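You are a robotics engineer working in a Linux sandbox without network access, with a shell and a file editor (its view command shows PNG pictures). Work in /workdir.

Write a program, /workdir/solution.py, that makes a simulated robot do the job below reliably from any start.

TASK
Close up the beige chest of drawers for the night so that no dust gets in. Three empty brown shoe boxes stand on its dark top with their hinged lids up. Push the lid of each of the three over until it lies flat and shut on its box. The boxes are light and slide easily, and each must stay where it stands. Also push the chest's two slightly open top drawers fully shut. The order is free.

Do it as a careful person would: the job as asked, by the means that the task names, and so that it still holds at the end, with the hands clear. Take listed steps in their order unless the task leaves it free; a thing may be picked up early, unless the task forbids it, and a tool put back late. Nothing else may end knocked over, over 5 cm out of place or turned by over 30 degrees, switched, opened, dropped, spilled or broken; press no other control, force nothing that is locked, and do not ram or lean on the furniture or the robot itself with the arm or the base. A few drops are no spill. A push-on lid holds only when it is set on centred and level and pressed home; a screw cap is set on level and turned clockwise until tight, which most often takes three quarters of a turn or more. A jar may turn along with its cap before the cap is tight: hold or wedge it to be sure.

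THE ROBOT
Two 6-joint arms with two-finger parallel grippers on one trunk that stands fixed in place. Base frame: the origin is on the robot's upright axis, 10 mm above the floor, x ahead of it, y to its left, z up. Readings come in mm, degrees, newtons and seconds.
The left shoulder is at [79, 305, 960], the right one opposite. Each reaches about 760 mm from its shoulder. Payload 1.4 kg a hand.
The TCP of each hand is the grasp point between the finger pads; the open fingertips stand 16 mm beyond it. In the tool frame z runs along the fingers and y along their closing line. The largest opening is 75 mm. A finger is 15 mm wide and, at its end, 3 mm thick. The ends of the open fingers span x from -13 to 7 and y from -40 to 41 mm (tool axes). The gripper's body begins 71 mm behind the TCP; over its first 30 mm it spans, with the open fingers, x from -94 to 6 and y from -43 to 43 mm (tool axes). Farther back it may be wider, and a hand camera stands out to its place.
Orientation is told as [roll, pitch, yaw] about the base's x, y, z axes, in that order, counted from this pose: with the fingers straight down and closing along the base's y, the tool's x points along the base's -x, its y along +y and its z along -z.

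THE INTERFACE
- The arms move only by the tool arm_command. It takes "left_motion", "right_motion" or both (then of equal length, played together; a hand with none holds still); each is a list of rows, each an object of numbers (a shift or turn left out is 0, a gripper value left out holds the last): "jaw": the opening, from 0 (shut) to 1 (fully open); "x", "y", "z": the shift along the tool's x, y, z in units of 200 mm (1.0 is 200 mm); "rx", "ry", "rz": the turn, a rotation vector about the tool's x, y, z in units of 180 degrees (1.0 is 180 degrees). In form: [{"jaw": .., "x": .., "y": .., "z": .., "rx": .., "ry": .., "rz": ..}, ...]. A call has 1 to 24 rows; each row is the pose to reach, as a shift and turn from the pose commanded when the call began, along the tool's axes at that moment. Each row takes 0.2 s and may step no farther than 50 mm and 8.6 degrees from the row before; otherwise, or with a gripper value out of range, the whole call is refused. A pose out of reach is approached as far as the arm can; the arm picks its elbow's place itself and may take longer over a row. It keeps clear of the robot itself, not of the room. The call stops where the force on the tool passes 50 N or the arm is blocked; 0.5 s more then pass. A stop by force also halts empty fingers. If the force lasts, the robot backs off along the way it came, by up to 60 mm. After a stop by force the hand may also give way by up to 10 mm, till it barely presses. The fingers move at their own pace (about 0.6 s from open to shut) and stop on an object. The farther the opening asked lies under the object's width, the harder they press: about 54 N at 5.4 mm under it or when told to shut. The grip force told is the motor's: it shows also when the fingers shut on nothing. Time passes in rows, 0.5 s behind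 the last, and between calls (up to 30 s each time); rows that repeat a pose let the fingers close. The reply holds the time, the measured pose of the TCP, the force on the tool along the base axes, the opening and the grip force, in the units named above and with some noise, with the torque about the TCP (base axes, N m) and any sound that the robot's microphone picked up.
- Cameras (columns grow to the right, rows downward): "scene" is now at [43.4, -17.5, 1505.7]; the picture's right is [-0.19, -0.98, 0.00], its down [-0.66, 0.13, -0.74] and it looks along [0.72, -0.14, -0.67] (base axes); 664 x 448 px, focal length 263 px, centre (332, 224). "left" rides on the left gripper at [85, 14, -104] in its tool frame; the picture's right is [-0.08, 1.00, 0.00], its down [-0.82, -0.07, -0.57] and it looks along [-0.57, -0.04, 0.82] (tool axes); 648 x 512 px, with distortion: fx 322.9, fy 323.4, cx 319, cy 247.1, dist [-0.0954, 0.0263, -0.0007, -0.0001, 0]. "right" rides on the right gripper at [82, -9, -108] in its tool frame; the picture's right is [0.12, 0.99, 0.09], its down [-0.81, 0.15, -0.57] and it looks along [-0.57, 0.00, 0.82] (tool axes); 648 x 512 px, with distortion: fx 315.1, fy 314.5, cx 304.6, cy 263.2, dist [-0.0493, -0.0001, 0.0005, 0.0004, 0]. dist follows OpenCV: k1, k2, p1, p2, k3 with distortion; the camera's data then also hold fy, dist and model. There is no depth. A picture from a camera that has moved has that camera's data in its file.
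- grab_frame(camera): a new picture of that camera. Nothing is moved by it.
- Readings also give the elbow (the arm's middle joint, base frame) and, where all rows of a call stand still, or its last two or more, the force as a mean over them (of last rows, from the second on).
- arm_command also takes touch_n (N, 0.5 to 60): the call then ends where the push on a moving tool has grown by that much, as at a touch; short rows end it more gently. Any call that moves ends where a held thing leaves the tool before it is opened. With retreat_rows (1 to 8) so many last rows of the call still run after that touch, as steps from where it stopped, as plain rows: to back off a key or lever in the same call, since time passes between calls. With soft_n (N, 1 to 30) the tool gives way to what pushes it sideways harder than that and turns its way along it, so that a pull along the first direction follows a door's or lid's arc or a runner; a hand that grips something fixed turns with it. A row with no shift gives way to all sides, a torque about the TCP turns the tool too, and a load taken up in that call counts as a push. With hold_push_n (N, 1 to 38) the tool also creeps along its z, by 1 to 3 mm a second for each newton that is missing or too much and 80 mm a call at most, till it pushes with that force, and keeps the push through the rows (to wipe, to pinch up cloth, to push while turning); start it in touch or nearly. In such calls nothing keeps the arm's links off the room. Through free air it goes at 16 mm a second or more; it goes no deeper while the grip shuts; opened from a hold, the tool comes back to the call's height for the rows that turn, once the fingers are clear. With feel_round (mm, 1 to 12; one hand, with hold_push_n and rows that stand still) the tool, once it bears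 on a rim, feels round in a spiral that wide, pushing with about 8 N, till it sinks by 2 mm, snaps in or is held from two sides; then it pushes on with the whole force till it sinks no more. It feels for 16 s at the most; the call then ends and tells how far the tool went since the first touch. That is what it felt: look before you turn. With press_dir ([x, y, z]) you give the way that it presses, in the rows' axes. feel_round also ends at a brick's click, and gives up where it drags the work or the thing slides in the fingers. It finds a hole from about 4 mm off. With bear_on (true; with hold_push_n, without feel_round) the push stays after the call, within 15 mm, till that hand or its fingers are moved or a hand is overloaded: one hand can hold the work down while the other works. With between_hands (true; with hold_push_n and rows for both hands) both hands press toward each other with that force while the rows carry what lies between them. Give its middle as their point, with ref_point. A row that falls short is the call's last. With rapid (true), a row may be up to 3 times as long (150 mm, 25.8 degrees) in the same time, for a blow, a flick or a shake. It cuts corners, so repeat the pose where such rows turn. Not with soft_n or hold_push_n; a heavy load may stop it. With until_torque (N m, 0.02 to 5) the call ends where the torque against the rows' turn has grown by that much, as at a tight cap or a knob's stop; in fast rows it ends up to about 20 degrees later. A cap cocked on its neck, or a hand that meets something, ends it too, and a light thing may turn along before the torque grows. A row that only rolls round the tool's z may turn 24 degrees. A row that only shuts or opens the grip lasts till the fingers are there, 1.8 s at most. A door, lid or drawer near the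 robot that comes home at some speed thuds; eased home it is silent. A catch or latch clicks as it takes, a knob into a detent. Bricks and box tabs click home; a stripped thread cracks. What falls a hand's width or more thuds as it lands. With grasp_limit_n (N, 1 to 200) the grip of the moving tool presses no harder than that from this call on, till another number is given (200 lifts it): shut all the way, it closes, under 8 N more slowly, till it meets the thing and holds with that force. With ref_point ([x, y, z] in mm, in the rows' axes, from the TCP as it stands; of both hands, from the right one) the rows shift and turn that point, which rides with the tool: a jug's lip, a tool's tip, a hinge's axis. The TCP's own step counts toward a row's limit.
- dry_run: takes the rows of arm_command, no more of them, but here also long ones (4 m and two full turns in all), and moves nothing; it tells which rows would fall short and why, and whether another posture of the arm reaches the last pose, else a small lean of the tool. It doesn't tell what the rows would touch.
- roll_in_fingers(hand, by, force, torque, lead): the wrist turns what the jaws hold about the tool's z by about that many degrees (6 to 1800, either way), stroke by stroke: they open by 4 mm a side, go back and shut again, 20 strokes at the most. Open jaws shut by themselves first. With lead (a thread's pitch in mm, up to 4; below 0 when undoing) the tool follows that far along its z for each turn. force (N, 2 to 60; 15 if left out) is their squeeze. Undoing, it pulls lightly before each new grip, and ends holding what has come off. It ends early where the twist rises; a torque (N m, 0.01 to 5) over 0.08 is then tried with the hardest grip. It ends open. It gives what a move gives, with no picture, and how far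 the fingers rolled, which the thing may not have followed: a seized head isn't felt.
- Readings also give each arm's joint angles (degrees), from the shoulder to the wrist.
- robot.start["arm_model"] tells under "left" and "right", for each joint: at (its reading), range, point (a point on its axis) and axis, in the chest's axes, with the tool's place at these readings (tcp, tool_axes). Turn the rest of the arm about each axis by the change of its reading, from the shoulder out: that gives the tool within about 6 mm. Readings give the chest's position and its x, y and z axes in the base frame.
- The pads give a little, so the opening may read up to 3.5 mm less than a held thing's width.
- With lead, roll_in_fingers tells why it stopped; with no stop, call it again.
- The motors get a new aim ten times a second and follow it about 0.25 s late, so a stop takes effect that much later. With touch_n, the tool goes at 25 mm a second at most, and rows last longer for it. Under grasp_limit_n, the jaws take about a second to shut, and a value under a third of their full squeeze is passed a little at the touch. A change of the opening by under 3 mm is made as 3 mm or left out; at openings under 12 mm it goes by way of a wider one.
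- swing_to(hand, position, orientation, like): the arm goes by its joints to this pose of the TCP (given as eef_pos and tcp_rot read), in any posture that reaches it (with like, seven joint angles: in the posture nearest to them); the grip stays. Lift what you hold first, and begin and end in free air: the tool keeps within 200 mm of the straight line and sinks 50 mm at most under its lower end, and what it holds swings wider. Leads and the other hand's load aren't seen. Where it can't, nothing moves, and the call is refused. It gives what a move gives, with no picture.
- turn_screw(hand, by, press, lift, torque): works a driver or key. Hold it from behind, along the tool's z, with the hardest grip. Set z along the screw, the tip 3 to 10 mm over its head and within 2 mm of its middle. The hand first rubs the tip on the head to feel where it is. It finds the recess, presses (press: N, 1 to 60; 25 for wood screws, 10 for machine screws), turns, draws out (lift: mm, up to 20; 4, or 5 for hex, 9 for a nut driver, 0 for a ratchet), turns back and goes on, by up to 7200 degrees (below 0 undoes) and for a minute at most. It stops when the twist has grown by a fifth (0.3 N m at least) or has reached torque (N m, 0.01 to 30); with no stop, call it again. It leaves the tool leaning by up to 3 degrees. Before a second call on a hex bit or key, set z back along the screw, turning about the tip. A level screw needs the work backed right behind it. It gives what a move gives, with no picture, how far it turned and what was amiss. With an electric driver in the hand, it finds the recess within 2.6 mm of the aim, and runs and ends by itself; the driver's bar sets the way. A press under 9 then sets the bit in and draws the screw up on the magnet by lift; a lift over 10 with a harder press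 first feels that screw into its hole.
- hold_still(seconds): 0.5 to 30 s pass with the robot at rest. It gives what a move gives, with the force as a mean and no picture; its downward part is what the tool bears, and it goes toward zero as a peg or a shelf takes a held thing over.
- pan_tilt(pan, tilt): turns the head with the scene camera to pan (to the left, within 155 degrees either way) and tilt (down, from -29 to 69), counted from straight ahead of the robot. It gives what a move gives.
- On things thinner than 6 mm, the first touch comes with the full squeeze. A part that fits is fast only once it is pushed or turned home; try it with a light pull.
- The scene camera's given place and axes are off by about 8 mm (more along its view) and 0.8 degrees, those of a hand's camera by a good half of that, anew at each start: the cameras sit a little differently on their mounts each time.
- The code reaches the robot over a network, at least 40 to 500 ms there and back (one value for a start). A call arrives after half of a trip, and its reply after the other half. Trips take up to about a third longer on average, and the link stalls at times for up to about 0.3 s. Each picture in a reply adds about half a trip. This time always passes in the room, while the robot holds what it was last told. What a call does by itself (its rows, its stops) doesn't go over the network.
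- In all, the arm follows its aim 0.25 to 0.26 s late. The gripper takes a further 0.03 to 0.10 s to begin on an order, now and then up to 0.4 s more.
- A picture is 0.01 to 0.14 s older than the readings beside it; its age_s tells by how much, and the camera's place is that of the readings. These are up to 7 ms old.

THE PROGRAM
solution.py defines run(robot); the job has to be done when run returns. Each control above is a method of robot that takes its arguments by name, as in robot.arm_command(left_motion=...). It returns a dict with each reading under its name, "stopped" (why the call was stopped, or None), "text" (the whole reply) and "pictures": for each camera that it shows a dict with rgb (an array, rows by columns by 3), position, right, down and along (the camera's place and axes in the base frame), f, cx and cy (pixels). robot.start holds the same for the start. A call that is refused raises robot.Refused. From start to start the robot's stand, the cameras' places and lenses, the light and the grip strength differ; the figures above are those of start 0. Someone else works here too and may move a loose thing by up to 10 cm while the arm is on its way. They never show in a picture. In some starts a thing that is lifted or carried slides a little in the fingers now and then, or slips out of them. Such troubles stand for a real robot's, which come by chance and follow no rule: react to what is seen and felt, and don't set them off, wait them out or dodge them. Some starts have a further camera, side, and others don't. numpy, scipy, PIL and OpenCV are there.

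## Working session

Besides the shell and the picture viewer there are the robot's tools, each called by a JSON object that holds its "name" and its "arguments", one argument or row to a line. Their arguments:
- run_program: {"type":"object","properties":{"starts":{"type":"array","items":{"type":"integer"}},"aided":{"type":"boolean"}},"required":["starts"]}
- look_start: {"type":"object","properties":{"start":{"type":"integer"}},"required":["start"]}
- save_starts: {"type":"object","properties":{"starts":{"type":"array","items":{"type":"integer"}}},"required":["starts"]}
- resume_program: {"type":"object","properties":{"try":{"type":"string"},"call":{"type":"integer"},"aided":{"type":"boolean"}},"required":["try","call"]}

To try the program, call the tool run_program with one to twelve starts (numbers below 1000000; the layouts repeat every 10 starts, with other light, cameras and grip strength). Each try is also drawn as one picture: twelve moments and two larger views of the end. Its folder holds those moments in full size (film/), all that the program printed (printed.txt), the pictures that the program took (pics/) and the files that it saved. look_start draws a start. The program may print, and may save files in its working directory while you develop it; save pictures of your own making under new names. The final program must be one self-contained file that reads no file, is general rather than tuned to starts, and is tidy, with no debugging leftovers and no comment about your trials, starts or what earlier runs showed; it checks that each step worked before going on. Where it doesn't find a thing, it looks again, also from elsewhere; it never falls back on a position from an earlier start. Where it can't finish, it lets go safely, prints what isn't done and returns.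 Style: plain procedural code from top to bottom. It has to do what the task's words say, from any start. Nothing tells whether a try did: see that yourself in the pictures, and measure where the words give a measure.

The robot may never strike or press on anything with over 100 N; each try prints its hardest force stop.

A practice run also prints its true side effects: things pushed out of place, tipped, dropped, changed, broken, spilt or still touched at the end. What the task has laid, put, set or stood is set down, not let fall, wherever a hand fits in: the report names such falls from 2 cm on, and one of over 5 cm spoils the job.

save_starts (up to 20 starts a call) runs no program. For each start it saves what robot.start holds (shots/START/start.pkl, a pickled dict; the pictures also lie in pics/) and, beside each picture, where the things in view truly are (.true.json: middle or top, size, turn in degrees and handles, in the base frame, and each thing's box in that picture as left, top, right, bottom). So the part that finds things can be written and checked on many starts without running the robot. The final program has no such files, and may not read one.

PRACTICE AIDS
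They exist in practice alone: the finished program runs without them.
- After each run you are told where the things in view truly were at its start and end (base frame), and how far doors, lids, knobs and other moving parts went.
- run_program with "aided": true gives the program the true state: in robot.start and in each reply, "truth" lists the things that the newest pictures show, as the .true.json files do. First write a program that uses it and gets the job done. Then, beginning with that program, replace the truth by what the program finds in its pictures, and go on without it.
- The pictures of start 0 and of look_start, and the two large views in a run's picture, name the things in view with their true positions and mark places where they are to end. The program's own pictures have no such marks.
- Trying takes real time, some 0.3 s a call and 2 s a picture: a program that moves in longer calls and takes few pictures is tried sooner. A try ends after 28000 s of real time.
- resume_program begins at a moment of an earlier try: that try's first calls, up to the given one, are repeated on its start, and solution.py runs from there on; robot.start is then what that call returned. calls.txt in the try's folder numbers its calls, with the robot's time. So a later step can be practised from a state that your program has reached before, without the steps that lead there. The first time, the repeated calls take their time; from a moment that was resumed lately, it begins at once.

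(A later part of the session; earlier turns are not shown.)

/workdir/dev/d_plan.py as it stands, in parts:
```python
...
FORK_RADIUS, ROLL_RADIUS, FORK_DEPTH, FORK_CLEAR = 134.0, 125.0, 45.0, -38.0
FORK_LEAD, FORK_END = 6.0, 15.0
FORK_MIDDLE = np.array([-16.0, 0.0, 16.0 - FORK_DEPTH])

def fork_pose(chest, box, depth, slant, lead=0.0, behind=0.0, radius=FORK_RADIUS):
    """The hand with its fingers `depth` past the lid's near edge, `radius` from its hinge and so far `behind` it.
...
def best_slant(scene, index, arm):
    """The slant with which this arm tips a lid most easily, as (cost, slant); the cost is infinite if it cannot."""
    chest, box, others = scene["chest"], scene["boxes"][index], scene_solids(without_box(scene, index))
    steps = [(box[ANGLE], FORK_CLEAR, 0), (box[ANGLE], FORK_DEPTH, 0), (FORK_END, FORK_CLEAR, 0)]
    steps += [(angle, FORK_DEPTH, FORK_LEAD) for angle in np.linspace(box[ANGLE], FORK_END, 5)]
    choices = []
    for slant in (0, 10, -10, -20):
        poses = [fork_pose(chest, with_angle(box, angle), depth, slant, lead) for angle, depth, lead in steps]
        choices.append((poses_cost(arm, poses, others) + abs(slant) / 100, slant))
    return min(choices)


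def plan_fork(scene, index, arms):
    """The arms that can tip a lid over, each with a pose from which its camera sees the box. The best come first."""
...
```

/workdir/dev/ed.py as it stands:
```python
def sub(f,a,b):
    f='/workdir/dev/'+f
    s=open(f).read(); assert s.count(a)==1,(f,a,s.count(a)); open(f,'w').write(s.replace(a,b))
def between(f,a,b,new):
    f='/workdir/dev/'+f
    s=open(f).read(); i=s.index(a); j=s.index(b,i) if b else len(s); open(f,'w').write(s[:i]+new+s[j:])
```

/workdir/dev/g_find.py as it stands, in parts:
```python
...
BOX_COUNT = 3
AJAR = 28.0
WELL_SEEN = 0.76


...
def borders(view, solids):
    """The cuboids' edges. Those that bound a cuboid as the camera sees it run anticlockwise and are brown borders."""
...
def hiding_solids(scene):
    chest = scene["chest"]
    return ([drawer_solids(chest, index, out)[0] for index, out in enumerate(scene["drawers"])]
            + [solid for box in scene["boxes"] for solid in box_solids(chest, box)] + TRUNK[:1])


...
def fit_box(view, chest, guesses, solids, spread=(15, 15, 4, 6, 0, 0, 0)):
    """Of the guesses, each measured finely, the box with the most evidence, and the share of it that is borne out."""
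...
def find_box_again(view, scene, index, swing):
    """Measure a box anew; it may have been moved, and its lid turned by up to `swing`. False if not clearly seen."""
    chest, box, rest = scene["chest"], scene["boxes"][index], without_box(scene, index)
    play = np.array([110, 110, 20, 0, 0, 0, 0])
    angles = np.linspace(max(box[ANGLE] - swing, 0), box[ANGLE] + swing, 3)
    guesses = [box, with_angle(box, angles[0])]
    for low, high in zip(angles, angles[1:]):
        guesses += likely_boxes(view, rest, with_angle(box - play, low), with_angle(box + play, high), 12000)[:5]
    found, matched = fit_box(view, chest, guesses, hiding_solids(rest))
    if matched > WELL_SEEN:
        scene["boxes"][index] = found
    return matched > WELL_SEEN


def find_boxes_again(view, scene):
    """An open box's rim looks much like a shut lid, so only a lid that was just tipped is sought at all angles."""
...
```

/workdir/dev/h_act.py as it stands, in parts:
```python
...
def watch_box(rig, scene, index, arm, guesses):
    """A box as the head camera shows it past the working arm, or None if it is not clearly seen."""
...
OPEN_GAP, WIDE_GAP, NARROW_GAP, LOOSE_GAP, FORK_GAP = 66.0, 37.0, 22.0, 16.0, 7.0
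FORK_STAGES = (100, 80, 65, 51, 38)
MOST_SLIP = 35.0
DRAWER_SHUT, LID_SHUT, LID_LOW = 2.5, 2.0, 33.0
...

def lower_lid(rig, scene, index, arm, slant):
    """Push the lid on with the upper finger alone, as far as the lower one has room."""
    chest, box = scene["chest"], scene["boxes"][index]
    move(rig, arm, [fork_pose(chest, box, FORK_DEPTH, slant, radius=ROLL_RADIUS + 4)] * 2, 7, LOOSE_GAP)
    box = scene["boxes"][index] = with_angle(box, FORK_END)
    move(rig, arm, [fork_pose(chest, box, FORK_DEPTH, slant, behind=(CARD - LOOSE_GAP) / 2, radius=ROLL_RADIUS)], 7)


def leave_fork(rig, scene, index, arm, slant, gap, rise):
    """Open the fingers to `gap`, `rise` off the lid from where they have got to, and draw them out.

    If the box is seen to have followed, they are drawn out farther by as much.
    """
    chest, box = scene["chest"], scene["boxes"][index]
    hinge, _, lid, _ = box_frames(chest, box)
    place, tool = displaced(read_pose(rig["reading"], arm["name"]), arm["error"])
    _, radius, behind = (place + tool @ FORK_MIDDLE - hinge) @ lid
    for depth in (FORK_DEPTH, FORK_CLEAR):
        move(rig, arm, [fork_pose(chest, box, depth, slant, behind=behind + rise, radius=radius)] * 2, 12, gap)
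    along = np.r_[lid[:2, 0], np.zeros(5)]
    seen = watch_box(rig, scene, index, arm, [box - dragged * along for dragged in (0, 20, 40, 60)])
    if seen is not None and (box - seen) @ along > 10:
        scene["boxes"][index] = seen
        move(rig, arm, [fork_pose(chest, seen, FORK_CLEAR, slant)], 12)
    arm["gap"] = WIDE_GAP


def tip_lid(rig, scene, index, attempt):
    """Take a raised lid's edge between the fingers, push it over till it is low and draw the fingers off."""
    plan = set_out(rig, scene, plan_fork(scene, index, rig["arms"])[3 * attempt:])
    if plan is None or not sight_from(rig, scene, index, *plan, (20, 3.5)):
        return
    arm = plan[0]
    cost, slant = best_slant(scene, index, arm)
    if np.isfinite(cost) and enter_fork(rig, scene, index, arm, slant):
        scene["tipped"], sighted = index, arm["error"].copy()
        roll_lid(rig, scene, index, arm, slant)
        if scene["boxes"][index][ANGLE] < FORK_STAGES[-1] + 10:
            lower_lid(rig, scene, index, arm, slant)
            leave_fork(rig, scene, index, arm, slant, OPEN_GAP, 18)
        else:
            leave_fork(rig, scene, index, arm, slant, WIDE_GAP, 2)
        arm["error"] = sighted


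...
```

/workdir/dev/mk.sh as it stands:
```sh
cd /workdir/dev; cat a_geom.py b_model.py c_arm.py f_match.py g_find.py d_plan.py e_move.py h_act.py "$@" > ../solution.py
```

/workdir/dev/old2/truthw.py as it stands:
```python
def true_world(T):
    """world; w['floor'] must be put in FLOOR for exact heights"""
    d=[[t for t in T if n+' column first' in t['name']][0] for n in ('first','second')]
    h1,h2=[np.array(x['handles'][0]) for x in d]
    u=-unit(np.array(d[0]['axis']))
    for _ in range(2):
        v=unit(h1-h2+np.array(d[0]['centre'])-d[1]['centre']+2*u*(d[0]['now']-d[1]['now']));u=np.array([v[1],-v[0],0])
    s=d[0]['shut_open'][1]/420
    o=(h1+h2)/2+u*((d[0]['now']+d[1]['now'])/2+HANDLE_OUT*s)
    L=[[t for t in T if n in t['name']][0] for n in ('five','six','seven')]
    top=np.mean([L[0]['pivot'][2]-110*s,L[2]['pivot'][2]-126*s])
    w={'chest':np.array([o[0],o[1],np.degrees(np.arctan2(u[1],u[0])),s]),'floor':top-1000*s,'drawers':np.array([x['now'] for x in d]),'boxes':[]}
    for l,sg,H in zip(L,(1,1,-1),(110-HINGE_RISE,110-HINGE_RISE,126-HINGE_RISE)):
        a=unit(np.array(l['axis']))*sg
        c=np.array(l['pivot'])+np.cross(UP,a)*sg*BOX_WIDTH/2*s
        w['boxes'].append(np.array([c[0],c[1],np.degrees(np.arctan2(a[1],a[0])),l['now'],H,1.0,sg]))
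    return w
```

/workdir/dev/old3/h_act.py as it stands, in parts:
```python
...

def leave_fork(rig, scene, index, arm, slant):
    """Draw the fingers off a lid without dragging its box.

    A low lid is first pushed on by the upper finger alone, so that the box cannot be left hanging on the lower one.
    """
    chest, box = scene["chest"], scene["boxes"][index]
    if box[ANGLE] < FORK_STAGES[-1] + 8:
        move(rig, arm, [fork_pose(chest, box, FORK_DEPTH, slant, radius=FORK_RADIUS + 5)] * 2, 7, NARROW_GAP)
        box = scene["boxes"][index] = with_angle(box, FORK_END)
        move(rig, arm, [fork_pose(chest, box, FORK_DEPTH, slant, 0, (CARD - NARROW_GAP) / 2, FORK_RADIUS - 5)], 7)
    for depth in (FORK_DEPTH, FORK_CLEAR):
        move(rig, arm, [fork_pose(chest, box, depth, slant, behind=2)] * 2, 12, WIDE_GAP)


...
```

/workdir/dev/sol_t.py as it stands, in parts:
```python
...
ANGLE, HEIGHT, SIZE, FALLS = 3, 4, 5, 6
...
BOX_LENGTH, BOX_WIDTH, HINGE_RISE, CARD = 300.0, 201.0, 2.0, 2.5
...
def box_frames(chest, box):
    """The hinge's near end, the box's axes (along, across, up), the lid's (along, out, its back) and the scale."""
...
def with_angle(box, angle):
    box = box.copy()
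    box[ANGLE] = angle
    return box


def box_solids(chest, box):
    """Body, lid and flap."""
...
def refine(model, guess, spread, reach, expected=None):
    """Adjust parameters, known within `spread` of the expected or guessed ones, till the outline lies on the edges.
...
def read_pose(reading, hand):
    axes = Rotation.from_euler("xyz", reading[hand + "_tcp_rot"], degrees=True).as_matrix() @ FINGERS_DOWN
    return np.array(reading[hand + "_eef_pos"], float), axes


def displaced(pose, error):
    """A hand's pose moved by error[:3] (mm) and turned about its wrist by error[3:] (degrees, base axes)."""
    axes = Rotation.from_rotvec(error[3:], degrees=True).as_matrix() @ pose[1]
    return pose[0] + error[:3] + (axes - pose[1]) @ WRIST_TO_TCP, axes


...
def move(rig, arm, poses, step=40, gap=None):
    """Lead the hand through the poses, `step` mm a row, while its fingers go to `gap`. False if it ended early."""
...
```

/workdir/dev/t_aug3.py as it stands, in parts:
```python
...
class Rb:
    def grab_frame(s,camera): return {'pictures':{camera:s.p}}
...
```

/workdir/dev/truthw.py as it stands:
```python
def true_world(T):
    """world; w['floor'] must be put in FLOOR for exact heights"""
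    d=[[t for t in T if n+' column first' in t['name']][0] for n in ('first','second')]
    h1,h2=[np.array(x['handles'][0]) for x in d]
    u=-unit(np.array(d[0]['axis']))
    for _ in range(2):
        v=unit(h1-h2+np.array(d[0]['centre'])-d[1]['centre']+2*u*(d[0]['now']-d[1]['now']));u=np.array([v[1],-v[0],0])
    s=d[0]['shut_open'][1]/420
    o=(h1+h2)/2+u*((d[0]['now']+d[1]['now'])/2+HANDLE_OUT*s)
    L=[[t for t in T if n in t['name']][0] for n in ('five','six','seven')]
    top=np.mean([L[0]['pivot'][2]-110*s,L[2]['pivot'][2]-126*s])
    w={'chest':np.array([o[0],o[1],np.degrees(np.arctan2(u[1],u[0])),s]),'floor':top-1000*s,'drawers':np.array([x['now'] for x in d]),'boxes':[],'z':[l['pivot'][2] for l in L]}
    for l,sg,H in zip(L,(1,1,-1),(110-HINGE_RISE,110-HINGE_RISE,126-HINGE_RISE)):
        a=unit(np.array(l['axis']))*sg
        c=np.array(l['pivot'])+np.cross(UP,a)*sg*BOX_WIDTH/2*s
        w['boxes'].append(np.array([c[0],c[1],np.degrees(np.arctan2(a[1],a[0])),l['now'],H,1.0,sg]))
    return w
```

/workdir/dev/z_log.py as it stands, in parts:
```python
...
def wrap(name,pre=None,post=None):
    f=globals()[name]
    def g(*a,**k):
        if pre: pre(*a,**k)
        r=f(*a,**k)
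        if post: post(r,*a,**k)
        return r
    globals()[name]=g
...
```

```bash
cd /workdir/dev && mkdir -p old5 && cp [a-h]_*.py old5/ && python - <<'E'
from ed import *
sub('g_find.py','''AJAR = 28.0
''','''AJAR = 28.0
NEARLY_FLAT = 6.0
''')
sub('g_find.py','''    found, matched = fit_box(view, chest, guesses, hiding_solids(rest))
    if matched > WELL_SEEN:
''','''    found, matched = fit_box(view, chest, guesses, hiding_solids(rest))
    if found[ANGLE] < NEARLY_FLAT:
        # Any edge close by can pass for that of a nearly flat lid, so only its brown border counts here.
        found = refine(lambda box: (view, *borders(view, box_solids(chest, box)[1:2]), hiding_solids(rest)),
                       found, (0, 0, 0, 3, 0, 0, 0), 5)
    if matched > WELL_SEEN:
''')
sub('d_plan.py','''FORK_LEAD, FORK_END = 6.0, 15.0
''','''FORK_LEAD, FORK_STAGES = 6.0, (100, 80, 65, 51, 38)
LOW_RADIUS, LOW_DEPTH, LOW_ANGLE = 150.0, 28.0, 19.0
''')
sub('d_plan.py','''    steps = [(box[ANGLE], FORK_CLEAR, 0), (box[ANGLE], FORK_DEPTH, 0), (FORK_END, FORK_CLEAR, 0)]
    steps += [(angle, FORK_DEPTH, FORK_LEAD) for angle in np.linspace(box[ANGLE], FORK_END, 5)]
    choices = []
    for slant in (0, 10, -10, -20):
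        poses = [fork_pose(chest, with_angle(box, angle), depth, slant, lead) for angle, depth, lead in steps]
''','''    choices = []
    for slant in (0, 10, -10, -20):
        poses = [fork_pose(chest, box, depth, slant) for depth in (FORK_CLEAR, FORK_DEPTH)]
        poses += [fork_pose(chest, with_angle(box, angle), FORK_DEPTH, slant, FORK_LEAD)
                  for angle in np.linspace(box[ANGLE], FORK_STAGES[-1], 4)]
        poses += [fork_pose(chest, with_angle(box, LOW_ANGLE), depth, slant, radius=LOW_RADIUS)
                  for depth in (LOW_DEPTH, FORK_CLEAR)]
''')
sub('h_act.py','''FORK_STAGES = (100, 80, 65, 51, 38)
''','')
s=open('h_act.py').read()
a=s.index('def lower_lid');b=s.index('def tip_lid')
s=s[:a]+'''def lower_lid(rig, scene, index, arm, slant):
    """Push the lid on with the upper finger's end, far from the hinge, where the lower finger has room over the rim."""
    chest, box = scene["chest"], scene["boxes"][index]
    loose = fork_pose(chest, box, FORK_DEPTH, slant, radius=ROLL_RADIUS)
    move(rig, arm, [loose] * 4 + [fork_pose(chest, box, LOW_DEPTH, slant, radius=LOW_RADIUS + 4)], 7, WIDE_GAP)
    box = scene["boxes"][index] = with_angle(box, LOW_ANGLE)
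    low = fork_pose(chest, box, LOW_DEPTH, slant, behind=(CARD - LOOSE_GAP) / 2, radius=LOW_RADIUS)
    move(rig, arm, [low], 7, LOOSE_GAP)


def leave_fork(rig, scene, index, arm, slant):
    """Open the fingers clear of the lid, from where they have got to, and draw them out.

    If the box is seen to come along, it is put back and they are drawn out a little higher, then a little lower.
    """
    chest, box = scene["chest"], scene["boxes"][index]
    hinge, _, lid, _ = box_frames(chest, box)
    place, tool = displaced(read_pose(rig["reading"], arm["name"]), arm["error"])
    rise = (arm["gap"] + WIDE_GAP + CARD) / 2 - LOOSE_GAP
    depth, radius, behind = (place + tool @ FORK_MIDDLE - hinge) @ lid + [FORK_DEPTH, 0, rise]
    along = np.r_[lid[:2, 0], np.zeros(5)]
    for higher in (0, 7, -7):
        inside, outside, clear = [fork_pose(chest, box, reach, slant, behind=behind + higher, radius=radius)
                                  for reach in (depth, -15, FORK_CLEAR)]
        move(rig, arm, [inside] * 4 + [outside], 9, WIDE_GAP)
        seen = watch_box(rig, scene, index, arm, [box - dragged * along for dragged in (0, 20, 40, 60)])
        if seen is None or (box - seen) @ along < 20:
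            break
    move(rig, arm, [clear], 12)


'''+s[b:]
open('h_act.py','w').write(s)
sub('h_act.py','''            leave_fork(rig, scene, index, arm, slant, OPEN_GAP, 18)
        else:
            leave_fork(rig, scene, index, arm, slant, WIDE_GAP, 2)
''','''        leave_fork(rig, scene, index, arm, slant)
''')
E
sh mk.sh truthw.py; cat t_rand.py | head -40; (for s in 1 2 3; do python t_rand.py $s 30 | tail -4 & done; wait)
```

```text
from lib import *
load('a_geom','b_model','c_arm','f_match','g_find','d_plan','e_move','h_act','truthw','draw','data')
W=[true_world(e['truth']) for e in shots(range(60))]
R=np.random.default_rng(int(sys.argv[1]))
def ways(arm,pose,both=True):
    S=scene_solids(w);q=inverse(arm,*pose)
    return '' if plan_way(arm,q,rest_joints(arm),S) is not None else 'W'
def best(choices):
    P=sorted([(c+p,k,a,poses) for a,(k,(p,st)) in itertools.product(arms,enumerate(choices)) for c,poses in [plan_stroke(a,st)] if poses],key=lambda x:x[0])
    if not P: return 'X'
    c,k,a,poses=P[0];return f"{a['name'][0]}{k}:{c:.1f}/{np.degrees(np.arcsin(-poses[-1][1][2,2])):.0f}"+ways(a,poses[0])
bad=0
for n in range(int(sys.argv[2])):
    k=R.integers(len(W));w=copy.deepcopy(W[k]);FLOOR=w['floor']
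    arms=[{"name":nm,"side":s,"error":np.r_[R.normal(size=3)*[20,12,12],0,0,0]} for nm,s in(("left",1),("right",-1))]
    out=[];E=[a['error'] for a in arms]
    for a in arms: a['error']=np.zeros(6)
    for i in range(2):
        out.append(best([(abs(x)/400,drawer_stations(w,i,x)) for x in(0,-110,110,-180,180)]));w['drawers'][i]=0
    for a,e in zip(arms,E): a['error']=e
    for i in range(3):
        P=plan_fork(w,i,arms)
        if P:
            a,vp=P[0];c,s=best_slant(w,i,a);o=f"{a['name'][0]}{s}:{c:.1f}"+ways(a,vp)
        w['boxes'][i][3]=22
        out.append(o+ways(a,fork_pose(w['chest'],w['boxes'][i],FORK_CLEAR,s)) if P else 'X')
    for i in range(3):
        out.append(best([((150-d)/80,press_stations(w,i,d)) for d in(135,100,65)]));w['boxes'][i][3]=0
    b=any('X' in o or 'W' in o for o in out);bad+=b
    if b or n<6: print(k,round(w['chest'][3],2),*out,*[a['error'][:3].round() for a in arms],flush=True)
print('bad',bad)
35 0.93 l2:1.9/12 l2:4.5/20 l0:0.0 l10:0.2 l-10:0.2 l0:0.4/44 l0:0.3/36 l0:0.6/36 [ 0. 19.  7.] [-10.  -2.   6.]
14 0.96 l0:1.1/12 l2:2.2/12 l0:0.0 l0:0.1 l0:0.1 l1:0.7/28 l1:0.6/28 l2:1.1/20 [-5. -3. 12.] [-18.  -4.  11.]
28 0.95 l1:1.8/12 r2:1.6/12 l0:0.0 l0:0.0 r0:0.0 l0:0.6/44 l2:1.2/28 r2:1.2/20 [12.  1.  8.] [-57.  12. -12.]
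bad 0
40 0.92 l4:3.3/12 r2:6.1/20 l10:0.1 l0:0.0 r10:0.6 l0:0.3/44 r0:0.4/44 r0:0.3/44 [17.  2.  4.] [  8. -12.   9.]
13 0.97 l0:2.4/12 l2:5.5/20 l0:0.0 l10:0.2 l0:0.3 l0:0.6/44 l0:0.4/44 r1:0.7/36 [-33. -21. -18.] [17.  2. 13.]
28 0.95 l1:1.8/12 r2:1.6/12 l0:0.0 l0:0.0 r0:0.0 l0:0.6/44 l2:1.2/28 r1:0.7/28 [14.  3.  3.] [ -3.  10. -14.]
bad 0
47 1.03 r0:1.4/4 r0:1.4/4 r-10:0.1 r0:0.1 r0:0.1 r2:1.4/20 r1:0.8/28 r2:1.2/20 [ 0. -3. 16.] [ 20. -33. -23.]
17 1.03 r0:1.4/4 r0:1.4/4 r-10:0.1 r10:0.3 r0:0.1 r1:1.1/28 r1:0.7/28 r1:1.0/36 [-8.  3.  3.] [ 42. -13.  -5.]
32 0.96 l2:2.5/12 r1:4.7/20 l0:0.5 l-10:0.8 l0:0.3 l0:0.3/36 l0:0.3/44 l0:0.4/36 [41.  8.  8.] [-10. -20.   2.]
bad 0
```

```bash
cd /workdir/dev && cat > z_pic.py <<'E'
def _pic(rig,sc,i,arm,sl):
    rgb=rig['robot'].r.grab_frame(camera=arm['name'])['pictures'][arm['name']]['rgb']
    cv2.imwrite(f'leave{i}.png',np.asarray(rgb)[...,::-1])
wrap('leave_fork',_pic)
E
sh mk.sh truthw.py z_log.py z_pic.py; python -c "import ast;ast.parse(open('/workdir/solution.py').read())"; grep -n FORK_END ../solution.py
```

```text
(no output)
```

{"name": "run_program", "arguments": {
  "starts": [4777,4666,3777,41,26,3222,2010,4888],
  "aided": true
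}}

```text
start 4777: the program ran to its end; ended at 360 s after 147 calls; force stops 0; side effects: none; picture: runs/038_start4777/film.png
truly, at the start (base frame, mm): size thirty-five praia box lid middle [594.0, -130.0, 1263.0], turned to 91.8 degrees (shut 0.0, open 165.0); size thirty-seven praia box lid middle [583.0, -514.0, 1277.0], turned to 80.1 degrees (shut 0.0, open 165.0); size thirty-six praia box lid middle [600.0, -424.0, 1263.0], turned to 91.1 degrees (shut 0.0, open 165.0); insole chest second column first drawer middle [579.0, -568.0, 854.0], slid to 61.5 (shut 0.0, open 431.0); insole chest first column first drawer middle [593.0, -68.0, 854.0], slid to 61.5 (shut 0.0, open 431.0); shoe box middle [576.0, -592.0, 1091.0], turned -5.0 degrees; shoe box middle [594.0, -323.0, 1083.0], turned -176.0 degrees; insole middle [560.0, -445.0, 797.0], turned 179.0 degrees; insole middle [557.0, -568.0, 797.0], turned 179.0 degrees; insole middle [574.0, 55.0, 797.0], turned 180.0 degrees; shoe box middle [601.0, -27.0, 1083.0], turned 176.0 degrees
truly, at the end (base frame, mm): size thirty-five praia box lid middle [607.0, -16.0, 1137.0], turned to -0.0 degrees (shut 0.0, open 165.0); size thirty-seven praia box lid middle [576.0, -591.0, 1153.0], turned to -0.0 degrees (shut 0.0, open 165.0); size thirty-six praia box lid middle [594.0, -302.0, 1137.0], turned to -0.0 degrees (shut 0.0, open 165.0); insole chest second column first drawer middle [641.0, -570.0, 854.0], slid to -0.0 (shut 0.0, open 431.0); insole chest first column first drawer middle [654.0, -70.0, 854.0], slid to -0.0 (shut 0.0, open 431.0)
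truly, parts that move: size thirty-five praia box lid turns from 0 (shut) to 165 (open) degrees: 91.8 at the start, -0 to 91.8 on the way, -0 at the end; size thirty-seven praia box lid turns from 0 (shut) to 165 (open) degrees: 80.1 at the start, -0 to 80.3 on the way, -0 at the end; size thirty-six praia box lid turns from 0 (shut) to 165 (open) degrees: 91.1 at the start, -0 to 91.1 on the way, -0 at the end; insole chest second column first drawer slides from 0 (shut) to 431 (open) mm: 61.5 at the start, -0 to 61.5 on the way, -0 at the end; insole chest first column first drawer slides from 0 (shut) to 431 (open) mm: 61.5 at the start, -0 to 61.5 on the way, -0 at the end; insole chest first column second drawer slides from 0 (shut) to 431 (open) mm: 0 at the start, 0 to 0 on the way, 0 at the end; insole chest second column second drawer slides from 0 (shut) to 431 (open) mm: 0 at the start, 0 to 0 on the way, 0 at the end
END [-0. -0.] [-0. -0. -0.] moved [ 9.2  2.3 19.8] yaw [-3.5 -0.6  1.1]

start 4666: the program ran to its end; ended at 300 s after 144 calls; force stops 0; side effects: none; picture: runs/038_start4666/film.png
truly, at the start (base frame, mm): size thirty-five praia box lid middle [548.0, 464.0, 1143.0], turned to 87.1 degrees (shut 0.0, open 165.0); size thirty-seven praia box lid middle [552.0, 93.0, 1156.0], turned to 79.9 degrees (shut 0.0, open 165.0); size thirty-six praia box lid middle [553.0, 193.0, 1143.0], turned to 85.5 degrees (shut 0.0, open 165.0); insole chest second column first drawer middle [559.0, 55.0, 775.0], slid to 55.4 (shut 0.0, open 388.0); insole chest first column first drawer middle [544.0, 506.0, 775.0], slid to 55.4 (shut 0.0, open 388.0); shoe box middle [542.0, 548.0, 982.0], turned -176.0 degrees; insole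 chest third column first drawer middle [629.0, -393.0, 775.0], slid to 0.0 (shut 0.0, open 388.0); insole middle [542.0, -56.0, 724.0], turned -175.0 degrees; shoe box middle [551.0, 274.0, 982.0], turned -178.0 degrees; shoe box middle [561.0, 23.0, 989.0], turned 8.0 degrees; insole middle [524.0, 505.0, 724.0], turned -179.0 degrees; insole middle [528.0, 394.0, 724.0], turned -179.0 degrees; insole middle [521.0, 616.0, 724.0], turned -177.0 degrees; insole middle [539.0, 55.0, 724.0], turned -177.0 degrees
truly, at the end (base frame, mm): size thirty-five praia box lid middle [548.0, 568.0, 1030.0], turned to -0.0 degrees (shut 0.0, open 165.0); size thirty-seven praia box lid middle [568.0, 6.0, 1045.0], turned to -0.0 degrees (shut 0.0, open 165.0); size thirty-six praia box lid middle [553.0, 289.0, 1030.0], turned to -0.0 degrees (shut 0.0, open 165.0); insole chest second column first drawer middle [614.0, 57.0, 775.0], slid to -0.0 (shut 0.0, open 388.0); insole chest first column first drawer middle [599.0, 507.0, 775.0], slid to -0.0 (shut 0.0, open 388.0)
truly, parts that move: size thirty-five praia box lid turns from 0 (shut) to 165 (open) degrees: 87.1 at the start, -0 to 87.1 on the way, -0 at the end; size thirty-seven praia box lid turns from 0 (shut) to 165 (open) degrees: 79.9 at the start, -0 to 79.9 on the way, -0 at the end; size thirty-six praia box lid turns from 0 (shut) to 165 (open) degrees: 85.5 at the start, -0 to 85.5 on the way, -0 at the end; insole chest second column first drawer slides from 0 (shut) to 388 (open) mm: 55.4 at the start, -0 to 55.4 on the way, -0 at the end; insole chest first column first drawer slides from 0 (shut) to 388 (open) mm: 55.4 at the start, -0 to 55.4 on the way, -0 at the end; insole chest third column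 first drawer slides from 0 (shut) to 388 (open) mm: 0 at the start, 0 to 0 on the way, 0 at the end; insole chest first column second drawer slides from 0 (shut) to 388 (open) mm: 0 at the start, 0 to 0 on the way, 0 at the end; insole chest third column second drawer slides from 0 (shut) to 388 (open) mm: 0 at the start, 0 to 0 on the way, 0 at the end
END [-0. -0.] [-0. -0. -0.] moved [7.5 3.3 4. ] yaw [-1.1 -3.4  0. ]

start 3777: the program ran to its end; ended at 319 s after 150 calls; force stops 0; side effects: none; picture: runs/038_start3777/film.png
truly, at the start (base frame, mm): size thirty-five praia box lid middle [594.0, -130.0, 1263.0], turned to 91.8 degrees (shut 0.0, open 165.0); size thirty-seven praia box lid middle [583.0, -514.0, 1277.0], turned to 80.1 degrees (shut 0.0, open 165.0); size thirty-six praia box lid middle [600.0, -424.0, 1263.0], turned to 91.1 degrees (shut 0.0, open 165.0); insole chest second column first drawer middle [579.0, -568.0, 854.0], slid to 61.5 (shut 0.0, open 431.0); insole chest first column first drawer middle [593.0, -68.0, 854.0], slid to 61.5 (shut 0.0, open 431.0); shoe box middle [576.0, -592.0, 1091.0], turned -5.0 degrees; shoe box middle [594.0, -323.0, 1083.0], turned -176.0 degrees; insole middle [560.0, -445.0, 797.0], turned 179.0 degrees; insole middle [557.0, -568.0, 797.0], turned 179.0 degrees; insole middle [574.0, 55.0, 797.0], turned 180.0 degrees; shoe box middle [601.0, -27.0, 1083.0], turned 176.0 degrees
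truly, at the end (base frame, mm): size thirty-five praia box lid middle [610.0, -5.0, 1137.0], turned to -0.0 degrees (shut 0.0, open 165.0); size thirty-seven praia box lid middle [580.0, -610.0, 1153.0], turned to -0.0 degrees (shut 0.0, open 165.0); size thirty-six praia box lid middle [595.0, -298.0, 1137.0], turned to -0.0 degrees (shut 0.0, open 165.0); insole chest second column first drawer middle [641.0, -570.0, 854.0], slid to -0.0 (shut 0.0, open 431.0); insole chest first column first drawer middle [654.0, -70.0, 854.0], slid to -0.0 (shut 0.0, open 431.0)
truly, parts that move: size thirty-five praia box lid turns from 0 (shut) to 165 (open) degrees: 91.8 at the start, -0 to 91.8 on the way, -0 at the end; size thirty-seven praia box lid turns from 0 (shut) to 165 (open) degrees: 80.1 at the start, -0 to 80.1 on the way, -0 at the end; size thirty-six praia box lid turns from 0 (shut) to 165 (open) degrees: 91.1 at the start, -0 to 91.1 on the way, -0 at the end; insole chest second column first drawer slides from 0 (shut) to 431 (open) mm: 61.5 at the start, -0 to 61.5 on the way, -0 at the end; insole chest first column first drawer slides from 0 (shut) to 431 (open) mm: 61.5 at the start, -0 to 61.5 on the way, -0 at the end; insole chest first column second drawer slides from 0 (shut) to 431 (open) mm: 0 at the start, 0 to 0 on the way, 0 at the end; insole chest second column second drawer slides from 0 (shut) to 431 (open) mm: 0 at the start, 0 to 0 on the way, 0 at the end
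END [-0. -0.] [-0. -0. -0.] moved [6.7 6.3 4.3] yaw [-2.9 -2.9  4.6]

start 41: the program ran to its end; ended at 241 s after 112 calls; force stops 0; side effects: open box was pushed out of place; open box was pushed out of place; picture: runs/038_start41/film.png
truly, at the start (base frame, mm): size thirty-five praia box lid middle [595.0, -125.0, 1232.0], turned to 97.0 degrees (shut 0.0, open 165.0); size thirty-seven praia box lid middle [564.0, -466.0, 1248.0], turned to 87.6 degrees (shut 0.0, open 165.0); size thirty-six praia box lid middle [553.0, -392.0, 1232.0], turned to 96.0 degrees (shut 0.0, open 165.0); insole chest second column first drawer middle [540.0, -534.0, 833.0], slid to 60.0 (shut 0.0, open 420.0); insole chest first column first drawer middle [598.0, -49.0, 833.0], slid to 60.0 (shut 0.0, open 420.0); shoe box middle [546.0, -556.0, 1065.0], turned -11.0 degrees; shoe box middle [575.0, -285.0, 1057.0], turned 168.0 degrees; insole middle [518.0, -531.0, 778.0], turned 174.0 degrees; insole middle [533.0, -412.0, 778.0], turned 174.0 degrees; insole middle [504.0, -651.0, 778.0], turned 176.0 degrees; shoe box middle [606.0, -14.0, 1057.0], turned 174.0 degrees; insole middle [591.0, 72.0, 778.0], turned 174.0 degrees
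truly, at the end (base frame, mm): size thirty-five praia box lid middle [576.0, -26.0, 1109.0], turned to -0.0 degrees (shut 0.0, open 165.0); size thirty-seven praia box lid middle [551.0, -533.0, 1248.0], turned to 87.6 degrees (shut 0.0, open 165.0); size thirty-six praia box lid middle [554.0, -379.0, 1109.0], turned to -0.0 degrees (shut 0.0, open 165.0); insole chest second column first drawer middle [600.0, -541.0, 833.0], slid to -0.0 (shut 0.0, open 420.0); insole chest first column first drawer middle [658.0, -56.0, 833.0], slid to -0.0 (shut 0.0, open 420.0)
truly, parts that move: size thirty-five praia box lid turns from 0 (shut) to 165 (open) degrees: 97 at the start, -0 to 97.1 on the way, -0 at the end; size thirty-seven praia box lid turns from 0 (shut) to 165 (open) degrees: 87.6 at the start, 87.6 to 87.6 on the way, 87.6 at the end; size thirty-six praia box lid turns from 0 (shut) to 165 (open) degrees: 96 at the start, -0 to 96 on the way, -0 at the end; insole chest second column first drawer slides from 0 (shut) to 420 (open) mm: 60 at the start, -0 to 60 on the way, -0 at the end; insole chest first column first drawer slides from 0 (shut) to 420 (open) mm: 60 at the start, -0 to 60 on the way, -0 at the end; insole chest first column second drawer slides from 0 (shut) to 420 (open) mm: 0 at the start, 0 to 0 on the way, 0 at the end; insole chest second column second drawer slides from 0 (shut) to 420 (open) mm: 0 at the start, 0 to 0 on the way, 0 at the end
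Not done: the lid of box 3 from the left was not seen to be shut.
END [-0. -0.] [-0.  -0.  87.6] moved [ 43.7 114.6  68.2] yaw [ 1.1 13.8 12.7]

start 26: the program ran to its end; ended at 312 s after 145 calls; force stops 0; side effects: none; picture: runs/038_start26/film.png
truly, at the start (base frame, mm): size thirty-five praia box lid middle [548.0, 464.0, 1143.0], turned to 87.1 degrees (shut 0.0, open 165.0); size thirty-seven praia box lid middle [552.0, 93.0, 1156.0], turned to 79.9 degrees (shut 0.0, open 165.0); size thirty-six praia box lid middle [553.0, 193.0, 1143.0], turned to 85.5 degrees (shut 0.0, open 165.0); insole chest second column first drawer middle [559.0, 55.0, 775.0], slid to 55.4 (shut 0.0, open 388.0); insole chest first column first drawer middle [544.0, 506.0, 775.0], slid to 55.4 (shut 0.0, open 388.0); shoe box middle [542.0, 548.0, 982.0], turned -176.0 degrees; insole chest third column first drawer middle [629.0, -393.0, 775.0], slid to 0.0 (shut 0.0, open 388.0); insole middle [542.0, -56.0, 724.0], turned -175.0 degrees; shoe box middle [551.0, 274.0, 982.0], turned -178.0 degrees; shoe box middle [561.0, 23.0, 989.0], turned 8.0 degrees; insole middle [524.0, 505.0, 724.0], turned -179.0 degrees; insole middle [528.0, 394.0, 724.0], turned -179.0 degrees; insole middle [521.0, 616.0, 724.0], turned -177.0 degrees; insole middle [539.0, 55.0, 724.0], turned -177.0 degrees
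truly, at the end (base frame, mm): size thirty-five praia box lid middle [544.0, 570.0, 1030.0], turned to -0.0 degrees (shut 0.0, open 165.0); size thirty-seven praia box lid middle [562.0, 1.0, 1045.0], turned to -0.0 degrees (shut 0.0, open 165.0); size thirty-six praia box lid middle [554.0, 296.0, 1030.0], turned to -0.0 degrees (shut 0.0, open 165.0); insole chest second column first drawer middle [614.0, 57.0, 775.0], slid to -0.0 (shut 0.0, open 388.0); insole chest first column first drawer middle [599.0, 507.0, 775.0], slid to -0.0 (shut 0.0, open 388.0)
truly, parts that move: size thirty-five praia box lid turns from 0 (shut) to 165 (open) degrees: 87.1 at the start, -0 to 87.1 on the way, -0 at the end; size thirty-seven praia box lid turns from 0 (shut) to 165 (open) degrees: 79.9 at the start, -0 to 79.9 on the way, -0 at the end; size thirty-six praia box lid turns from 0 (shut) to 165 (open) degrees: 85.5 at the start, -0 to 85.5 on the way, -0 at the end; insole chest second column first drawer slides from 0 (shut) to 388 (open) mm: 55.4 at the start, -0 to 55.4 on the way, -0 at the end; insole chest first column first drawer slides from 0 (shut) to 388 (open) mm: 55.4 at the start, -0 to 55.4 on the way, -0 at the end; insole chest third column first drawer slides from 0 (shut) to 388 (open) mm: 0 at the start, 0 to 0 on the way, 0 at the end; insole chest first column second drawer slides from 0 (shut) to 388 (open) mm: 0 at the start, 0 to 0 on the way, 0 at the end; insole chest second column second drawer slides from 0 (shut) to 388 (open) mm: 0 at the start, 0 to 0 on the way, 0 at the end
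END [-0. -0.] [-0. -0. -0.] moved [5.8 6.1 5.7] yaw [-4.6 -4.   2.9]

start 3222: the program ran to its end; ended at 304 s after 146 calls; force stops 0; side effects: none; picture: runs/038_start3222/film.png
truly, at the start (base frame, mm): size thirty-five praia box lid middle [557.0, 462.0, 1236.0], turned to 97.0 degrees (shut 0.0, open 165.0); size thirty-seven praia box lid middle [590.0, 111.0, 1253.0], turned to 93.0 degrees (shut 0.0, open 165.0); size thirty-six praia box lid middle [589.0, 203.0, 1236.0], turned to 85.3 degrees (shut 0.0, open 165.0); insole chest second column first drawer middle [574.0, 40.0, 838.0], slid to 60.0 (shut 0.0, open 420.0); insole chest first column first drawer middle [554.0, 527.0, 838.0], slid to 60.0 (shut 0.0, open 420.0); shoe box middle [550.0, 573.0, 1061.0], turned -177.0 degrees; insole middle [558.0, -81.0, 782.0], turned -175.0 degrees; shoe box middle [571.0, 288.0, 1061.0], turned -168.0 degrees; insole chest third column first drawer middle [655.0, -445.0, 838.0], slid to 0.0 (shut 0.0, open 420.0); insole middle [532.0, 526.0, 782.0], turned -179.0 degrees; insole middle [537.0, 406.0, 782.0], turned -179.0 degrees; water bottle middle [648.0, -249.0, 1114.0], turned -121.0 degrees; insole middle [527.0, 646.0, 782.0], turned -176.0 degrees; insole middle [553.0, 39.0, 782.0], turned -177.0 degrees; shoe box middle [583.0, 8.0, 1069.0], turned -4.0 degrees
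truly, at the end (base frame, mm): size thirty-five praia box lid middle [551.0, 591.0, 1114.0], turned to -0.0 degrees (shut 0.0, open 165.0); size thirty-seven praia box lid middle [586.0, -15.0, 1130.0], turned to -0.0 degrees (shut 0.0, open 165.0); size thirty-six praia box lid middle [578.0, 307.0, 1114.0], turned to -0.0 degrees (shut 0.0, open 165.0); insole chest second column first drawer middle [634.0, 42.0, 838.0], slid to -0.0 (shut 0.0, open 420.0); insole chest first column first drawer middle [614.0, 530.0, 838.0], slid to -0.0 (shut 0.0, open 420.0)
truly, parts that move: size thirty-five praia box lid turns from 0 (shut) to 165 (open) degrees: 97 at the start, -0 to 97 on the way, -0 at the end; size thirty-seven praia box lid turns from 0 (shut) to 165 (open) degrees: 93 at the start, -0 to 93 on the way, -0 at the end; size thirty-six praia box lid turns from 0 (shut) to 165 (open) degrees: 85.3 at the start, -0 to 85.3 on the way, -0 at the end; insole chest second column first drawer slides from 0 (shut) to 420 (open) mm: 60 at the start, -0 to 60 on the way, -0 at the end; insole chest first column first drawer slides from 0 (shut) to 420 (open) mm: 60 at the start, -0 to 60 on the way, -0 at the end; insole chest third column first drawer slides from 0 (shut) to 420 (open) mm: 0 at the start, 0 to 0 on the way, 0 at the end; insole chest first column second drawer slides from 0 (shut) to 420 (open) mm: 0 at the start, 0 to 0 on the way, 0 at the end; insole chest second column second drawer slides from 0 (shut) to 420 (open) mm: 0 at the start, 0 to 0 on the way, 0 at the end
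END [-0. -0.] [-0. -0. -0.] moved [ 0.9 11.   5.8] yaw [-1.7 -1.7  1.7]

start 2010: the program ran to its end; ended at 346 s after 147 calls; force stops 0; side effects: none; picture: runs/038_start2010/film.png
truly, at the start (base frame, mm): size thirty-five praia box lid middle [591.0, 78.0, 1219.0], turned to 85.2 degrees (shut 0.0, open 165.0); size thirty-seven praia box lid middle [546.0, -271.0, 1235.0], turned to 93.0 degrees (shut 0.0, open 165.0); size thirty-six praia box lid middle [575.0, -218.0, 1219.0], turned to 90.1 degrees (shut 0.0, open 165.0); insole chest second column first drawer middle [547.0, -360.0, 820.0], slid to 60.0 (shut 0.0, open 420.0); insole chest first column first drawer middle [605.0, 125.0, 820.0], slid to 60.0 (shut 0.0, open 420.0); soda crystals tub middle [447.0, -615.0, 1053.0], turned -8.0 degrees; lid middle [447.0, -615.0, 1114.0], turned -8.0 degrees; shoe box middle [541.0, -374.0, 1052.0], turned -3.0 degrees; insole middle [512.0, -476.0, 765.0], turned 176.0 degrees; shoe box middle [614.0, 161.0, 1044.0], turned 165.0 degrees; insole middle [526.0, -357.0, 765.0], turned 174.0 degrees; insole middle [598.0, 246.0, 765.0], turned 174.0 degrees
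truly, at the end (base frame, mm): size thirty-five praia box lid middle [623.0, 181.0, 1096.0], turned to -0.0 degrees (shut 0.0, open 165.0); size thirty-seven praia box lid middle [544.0, -391.0, 1112.0], turned to -0.0 degrees (shut 0.0, open 165.0); size thirty-six praia box lid middle [579.0, -111.0, 1096.0], turned to -0.0 degrees (shut 0.0, open 165.0); insole chest second column first drawer middle [607.0, -367.0, 820.0], slid to -0.0 (shut 0.0, open 420.0); insole chest first column first drawer middle [665.0, 118.0, 820.0], slid to -0.0 (shut 0.0, open 420.0); soda crystals tub middle [447.0, -615.0, 1053.0], turned -8.0 degrees; lid middle [447.0, -615.0, 1114.0], turned -8.0 degrees
truly, parts that move: size thirty-five praia box lid turns from 0 (shut) to 165 (open) degrees: 85.2 at the start, -0 to 85.2 on the way, -0 at the end; size thirty-seven praia box lid turns from 0 (shut) to 165 (open) degrees: 93 at the start, -0 to 93 on the way, -0 at the end; size thirty-six praia box lid turns from 0 (shut) to 165 (open) degrees: 90.1 at the start, -0 to 90.1 on the way, -0 at the end; insole chest second column first drawer slides from 0 (shut) to 420 (open) mm: 60 at the start, -0 to 60 on the way, -0 at the end; insole chest first column first drawer slides from 0 (shut) to 420 (open) mm: 60 at the start, -0 to 60 on the way, -0 at the end; insole chest first column second drawer slides from 0 (shut) to 420 (open) mm: 0 at the start, 0 to 0 on the way, 0 at the end; insole chest third column first drawer slides from 0 (shut) to 420 (open) mm: 0 at the start, 0 to 0 on the way, 0 at the end; insole chest second column second drawer slides from 0 (shut) to 420 (open) mm: 0 at the start, 0 to 0 on the way, 0 at the end
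END [-0. -0.] [-0. -0. -0.] moved [3.5 8.4 3.6] yaw [-3.1 -2.9  2.9]

start 4888: the program ran to its end; ended at 316 s after 146 calls; force stops 0; side effects: none; picture: runs/038_start4888/film.png
truly, at the start (base frame, mm): size thirty-five praia box lid middle [611.0, 469.0, 1237.0], turned to 86.0 degrees (shut 0.0, open 165.0); size thirty-seven praia box lid middle [606.0, 114.0, 1252.0], turned to 100.1 degrees (shut 0.0, open 165.0); size thirty-six praia box lid middle [598.0, 169.0, 1237.0], turned to 96.0 degrees (shut 0.0, open 165.0); insole chest second column first drawer middle [605.0, 24.0, 838.0], slid to 60.0 (shut 0.0, open 420.0); insole chest first column first drawer middle [612.0, 512.0, 838.0], slid to 60.0 (shut 0.0, open 420.0); water bottle middle [539.0, -306.0, 1115.0], turned -1.0 degrees; insole middle [581.0, -96.0, 783.0], turned -178.0 degrees; insole chest third column first drawer middle [657.0, -465.0, 838.0], slid to 0.0 (shut 0.0, open 420.0); shoe box middle [614.0, 558.0, 1062.0], turned 178.0 degrees; lid middle [539.0, -306.0, 1218.0], turned -1.0 degrees; shoe box middle [613.0, 278.0, 1062.0], turned 172.0 degrees; insole middle [583.0, 24.0, 783.0], turned -180.0 degrees; insole middle [591.0, 512.0, 783.0], turned 178.0 degrees; insole middle [589.0, 392.0, 783.0], turned 178.0 degrees; shoe box middle [598.0, -4.0, 1070.0], turned -4.0 degrees
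truly, at the end (base frame, mm): size thirty-five praia box lid middle [616.0, 559.0, 1114.0], turned to -0.0 degrees (shut 0.0, open 165.0); size thirty-seven praia box lid middle [597.0, -10.0, 1130.0], turned to -0.0 degrees (shut 0.0, open 165.0); size thirty-six praia box lid middle [615.0, 297.0, 1114.0], turned to -0.0 degrees (shut 0.0, open 165.0); insole chest second column first drawer middle [665.0, 23.0, 838.0], slid to -0.0 (shut 0.0, open 420.0); insole chest first column first drawer middle [672.0, 511.0, 838.0], slid to -0.0 (shut 0.0, open 420.0)
truly, parts that move: size thirty-five praia box lid turns from 0 (shut) to 165 (open) degrees: 86 at the start, -0 to 86.2 on the way, -0 at the end; size thirty-seven praia box lid turns from 0 (shut) to 165 (open) degrees: 100.1 at the start, -0 to 100.1 on the way, -0 at the end; size thirty-six praia box lid turns from 0 (shut) to 165 (open) degrees: 96 at the start, -0 to 96.4 on the way, -0 at the end; insole chest second column first drawer slides from 0 (shut) to 420 (open) mm: 60 at the start, -0 to 60 on the way, -0 at the end; insole chest first column first drawer slides from 0 (shut) to 420 (open) mm: 60 at the start, -0 to 60 on the way, -0 at the end; insole chest third column first drawer slides from 0 (shut) to 420 (open) mm: 0 at the start, 0 to 0 on the way, 0 at the end; insole chest first column second drawer slides from 0 (shut) to 420 (open) mm: 0 at the start, 0 to 0 on the way, 0 at the end; insole chest second column second drawer slides from 0 (shut) to 420 (open) mm: 0 at the start, 0 to 0 on the way, 0 at the end
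END [-0. -0.] [-0. -0. -0.] moved [17.2  1.  13. ] yaw [-1.7 -0.6  0.6]
```

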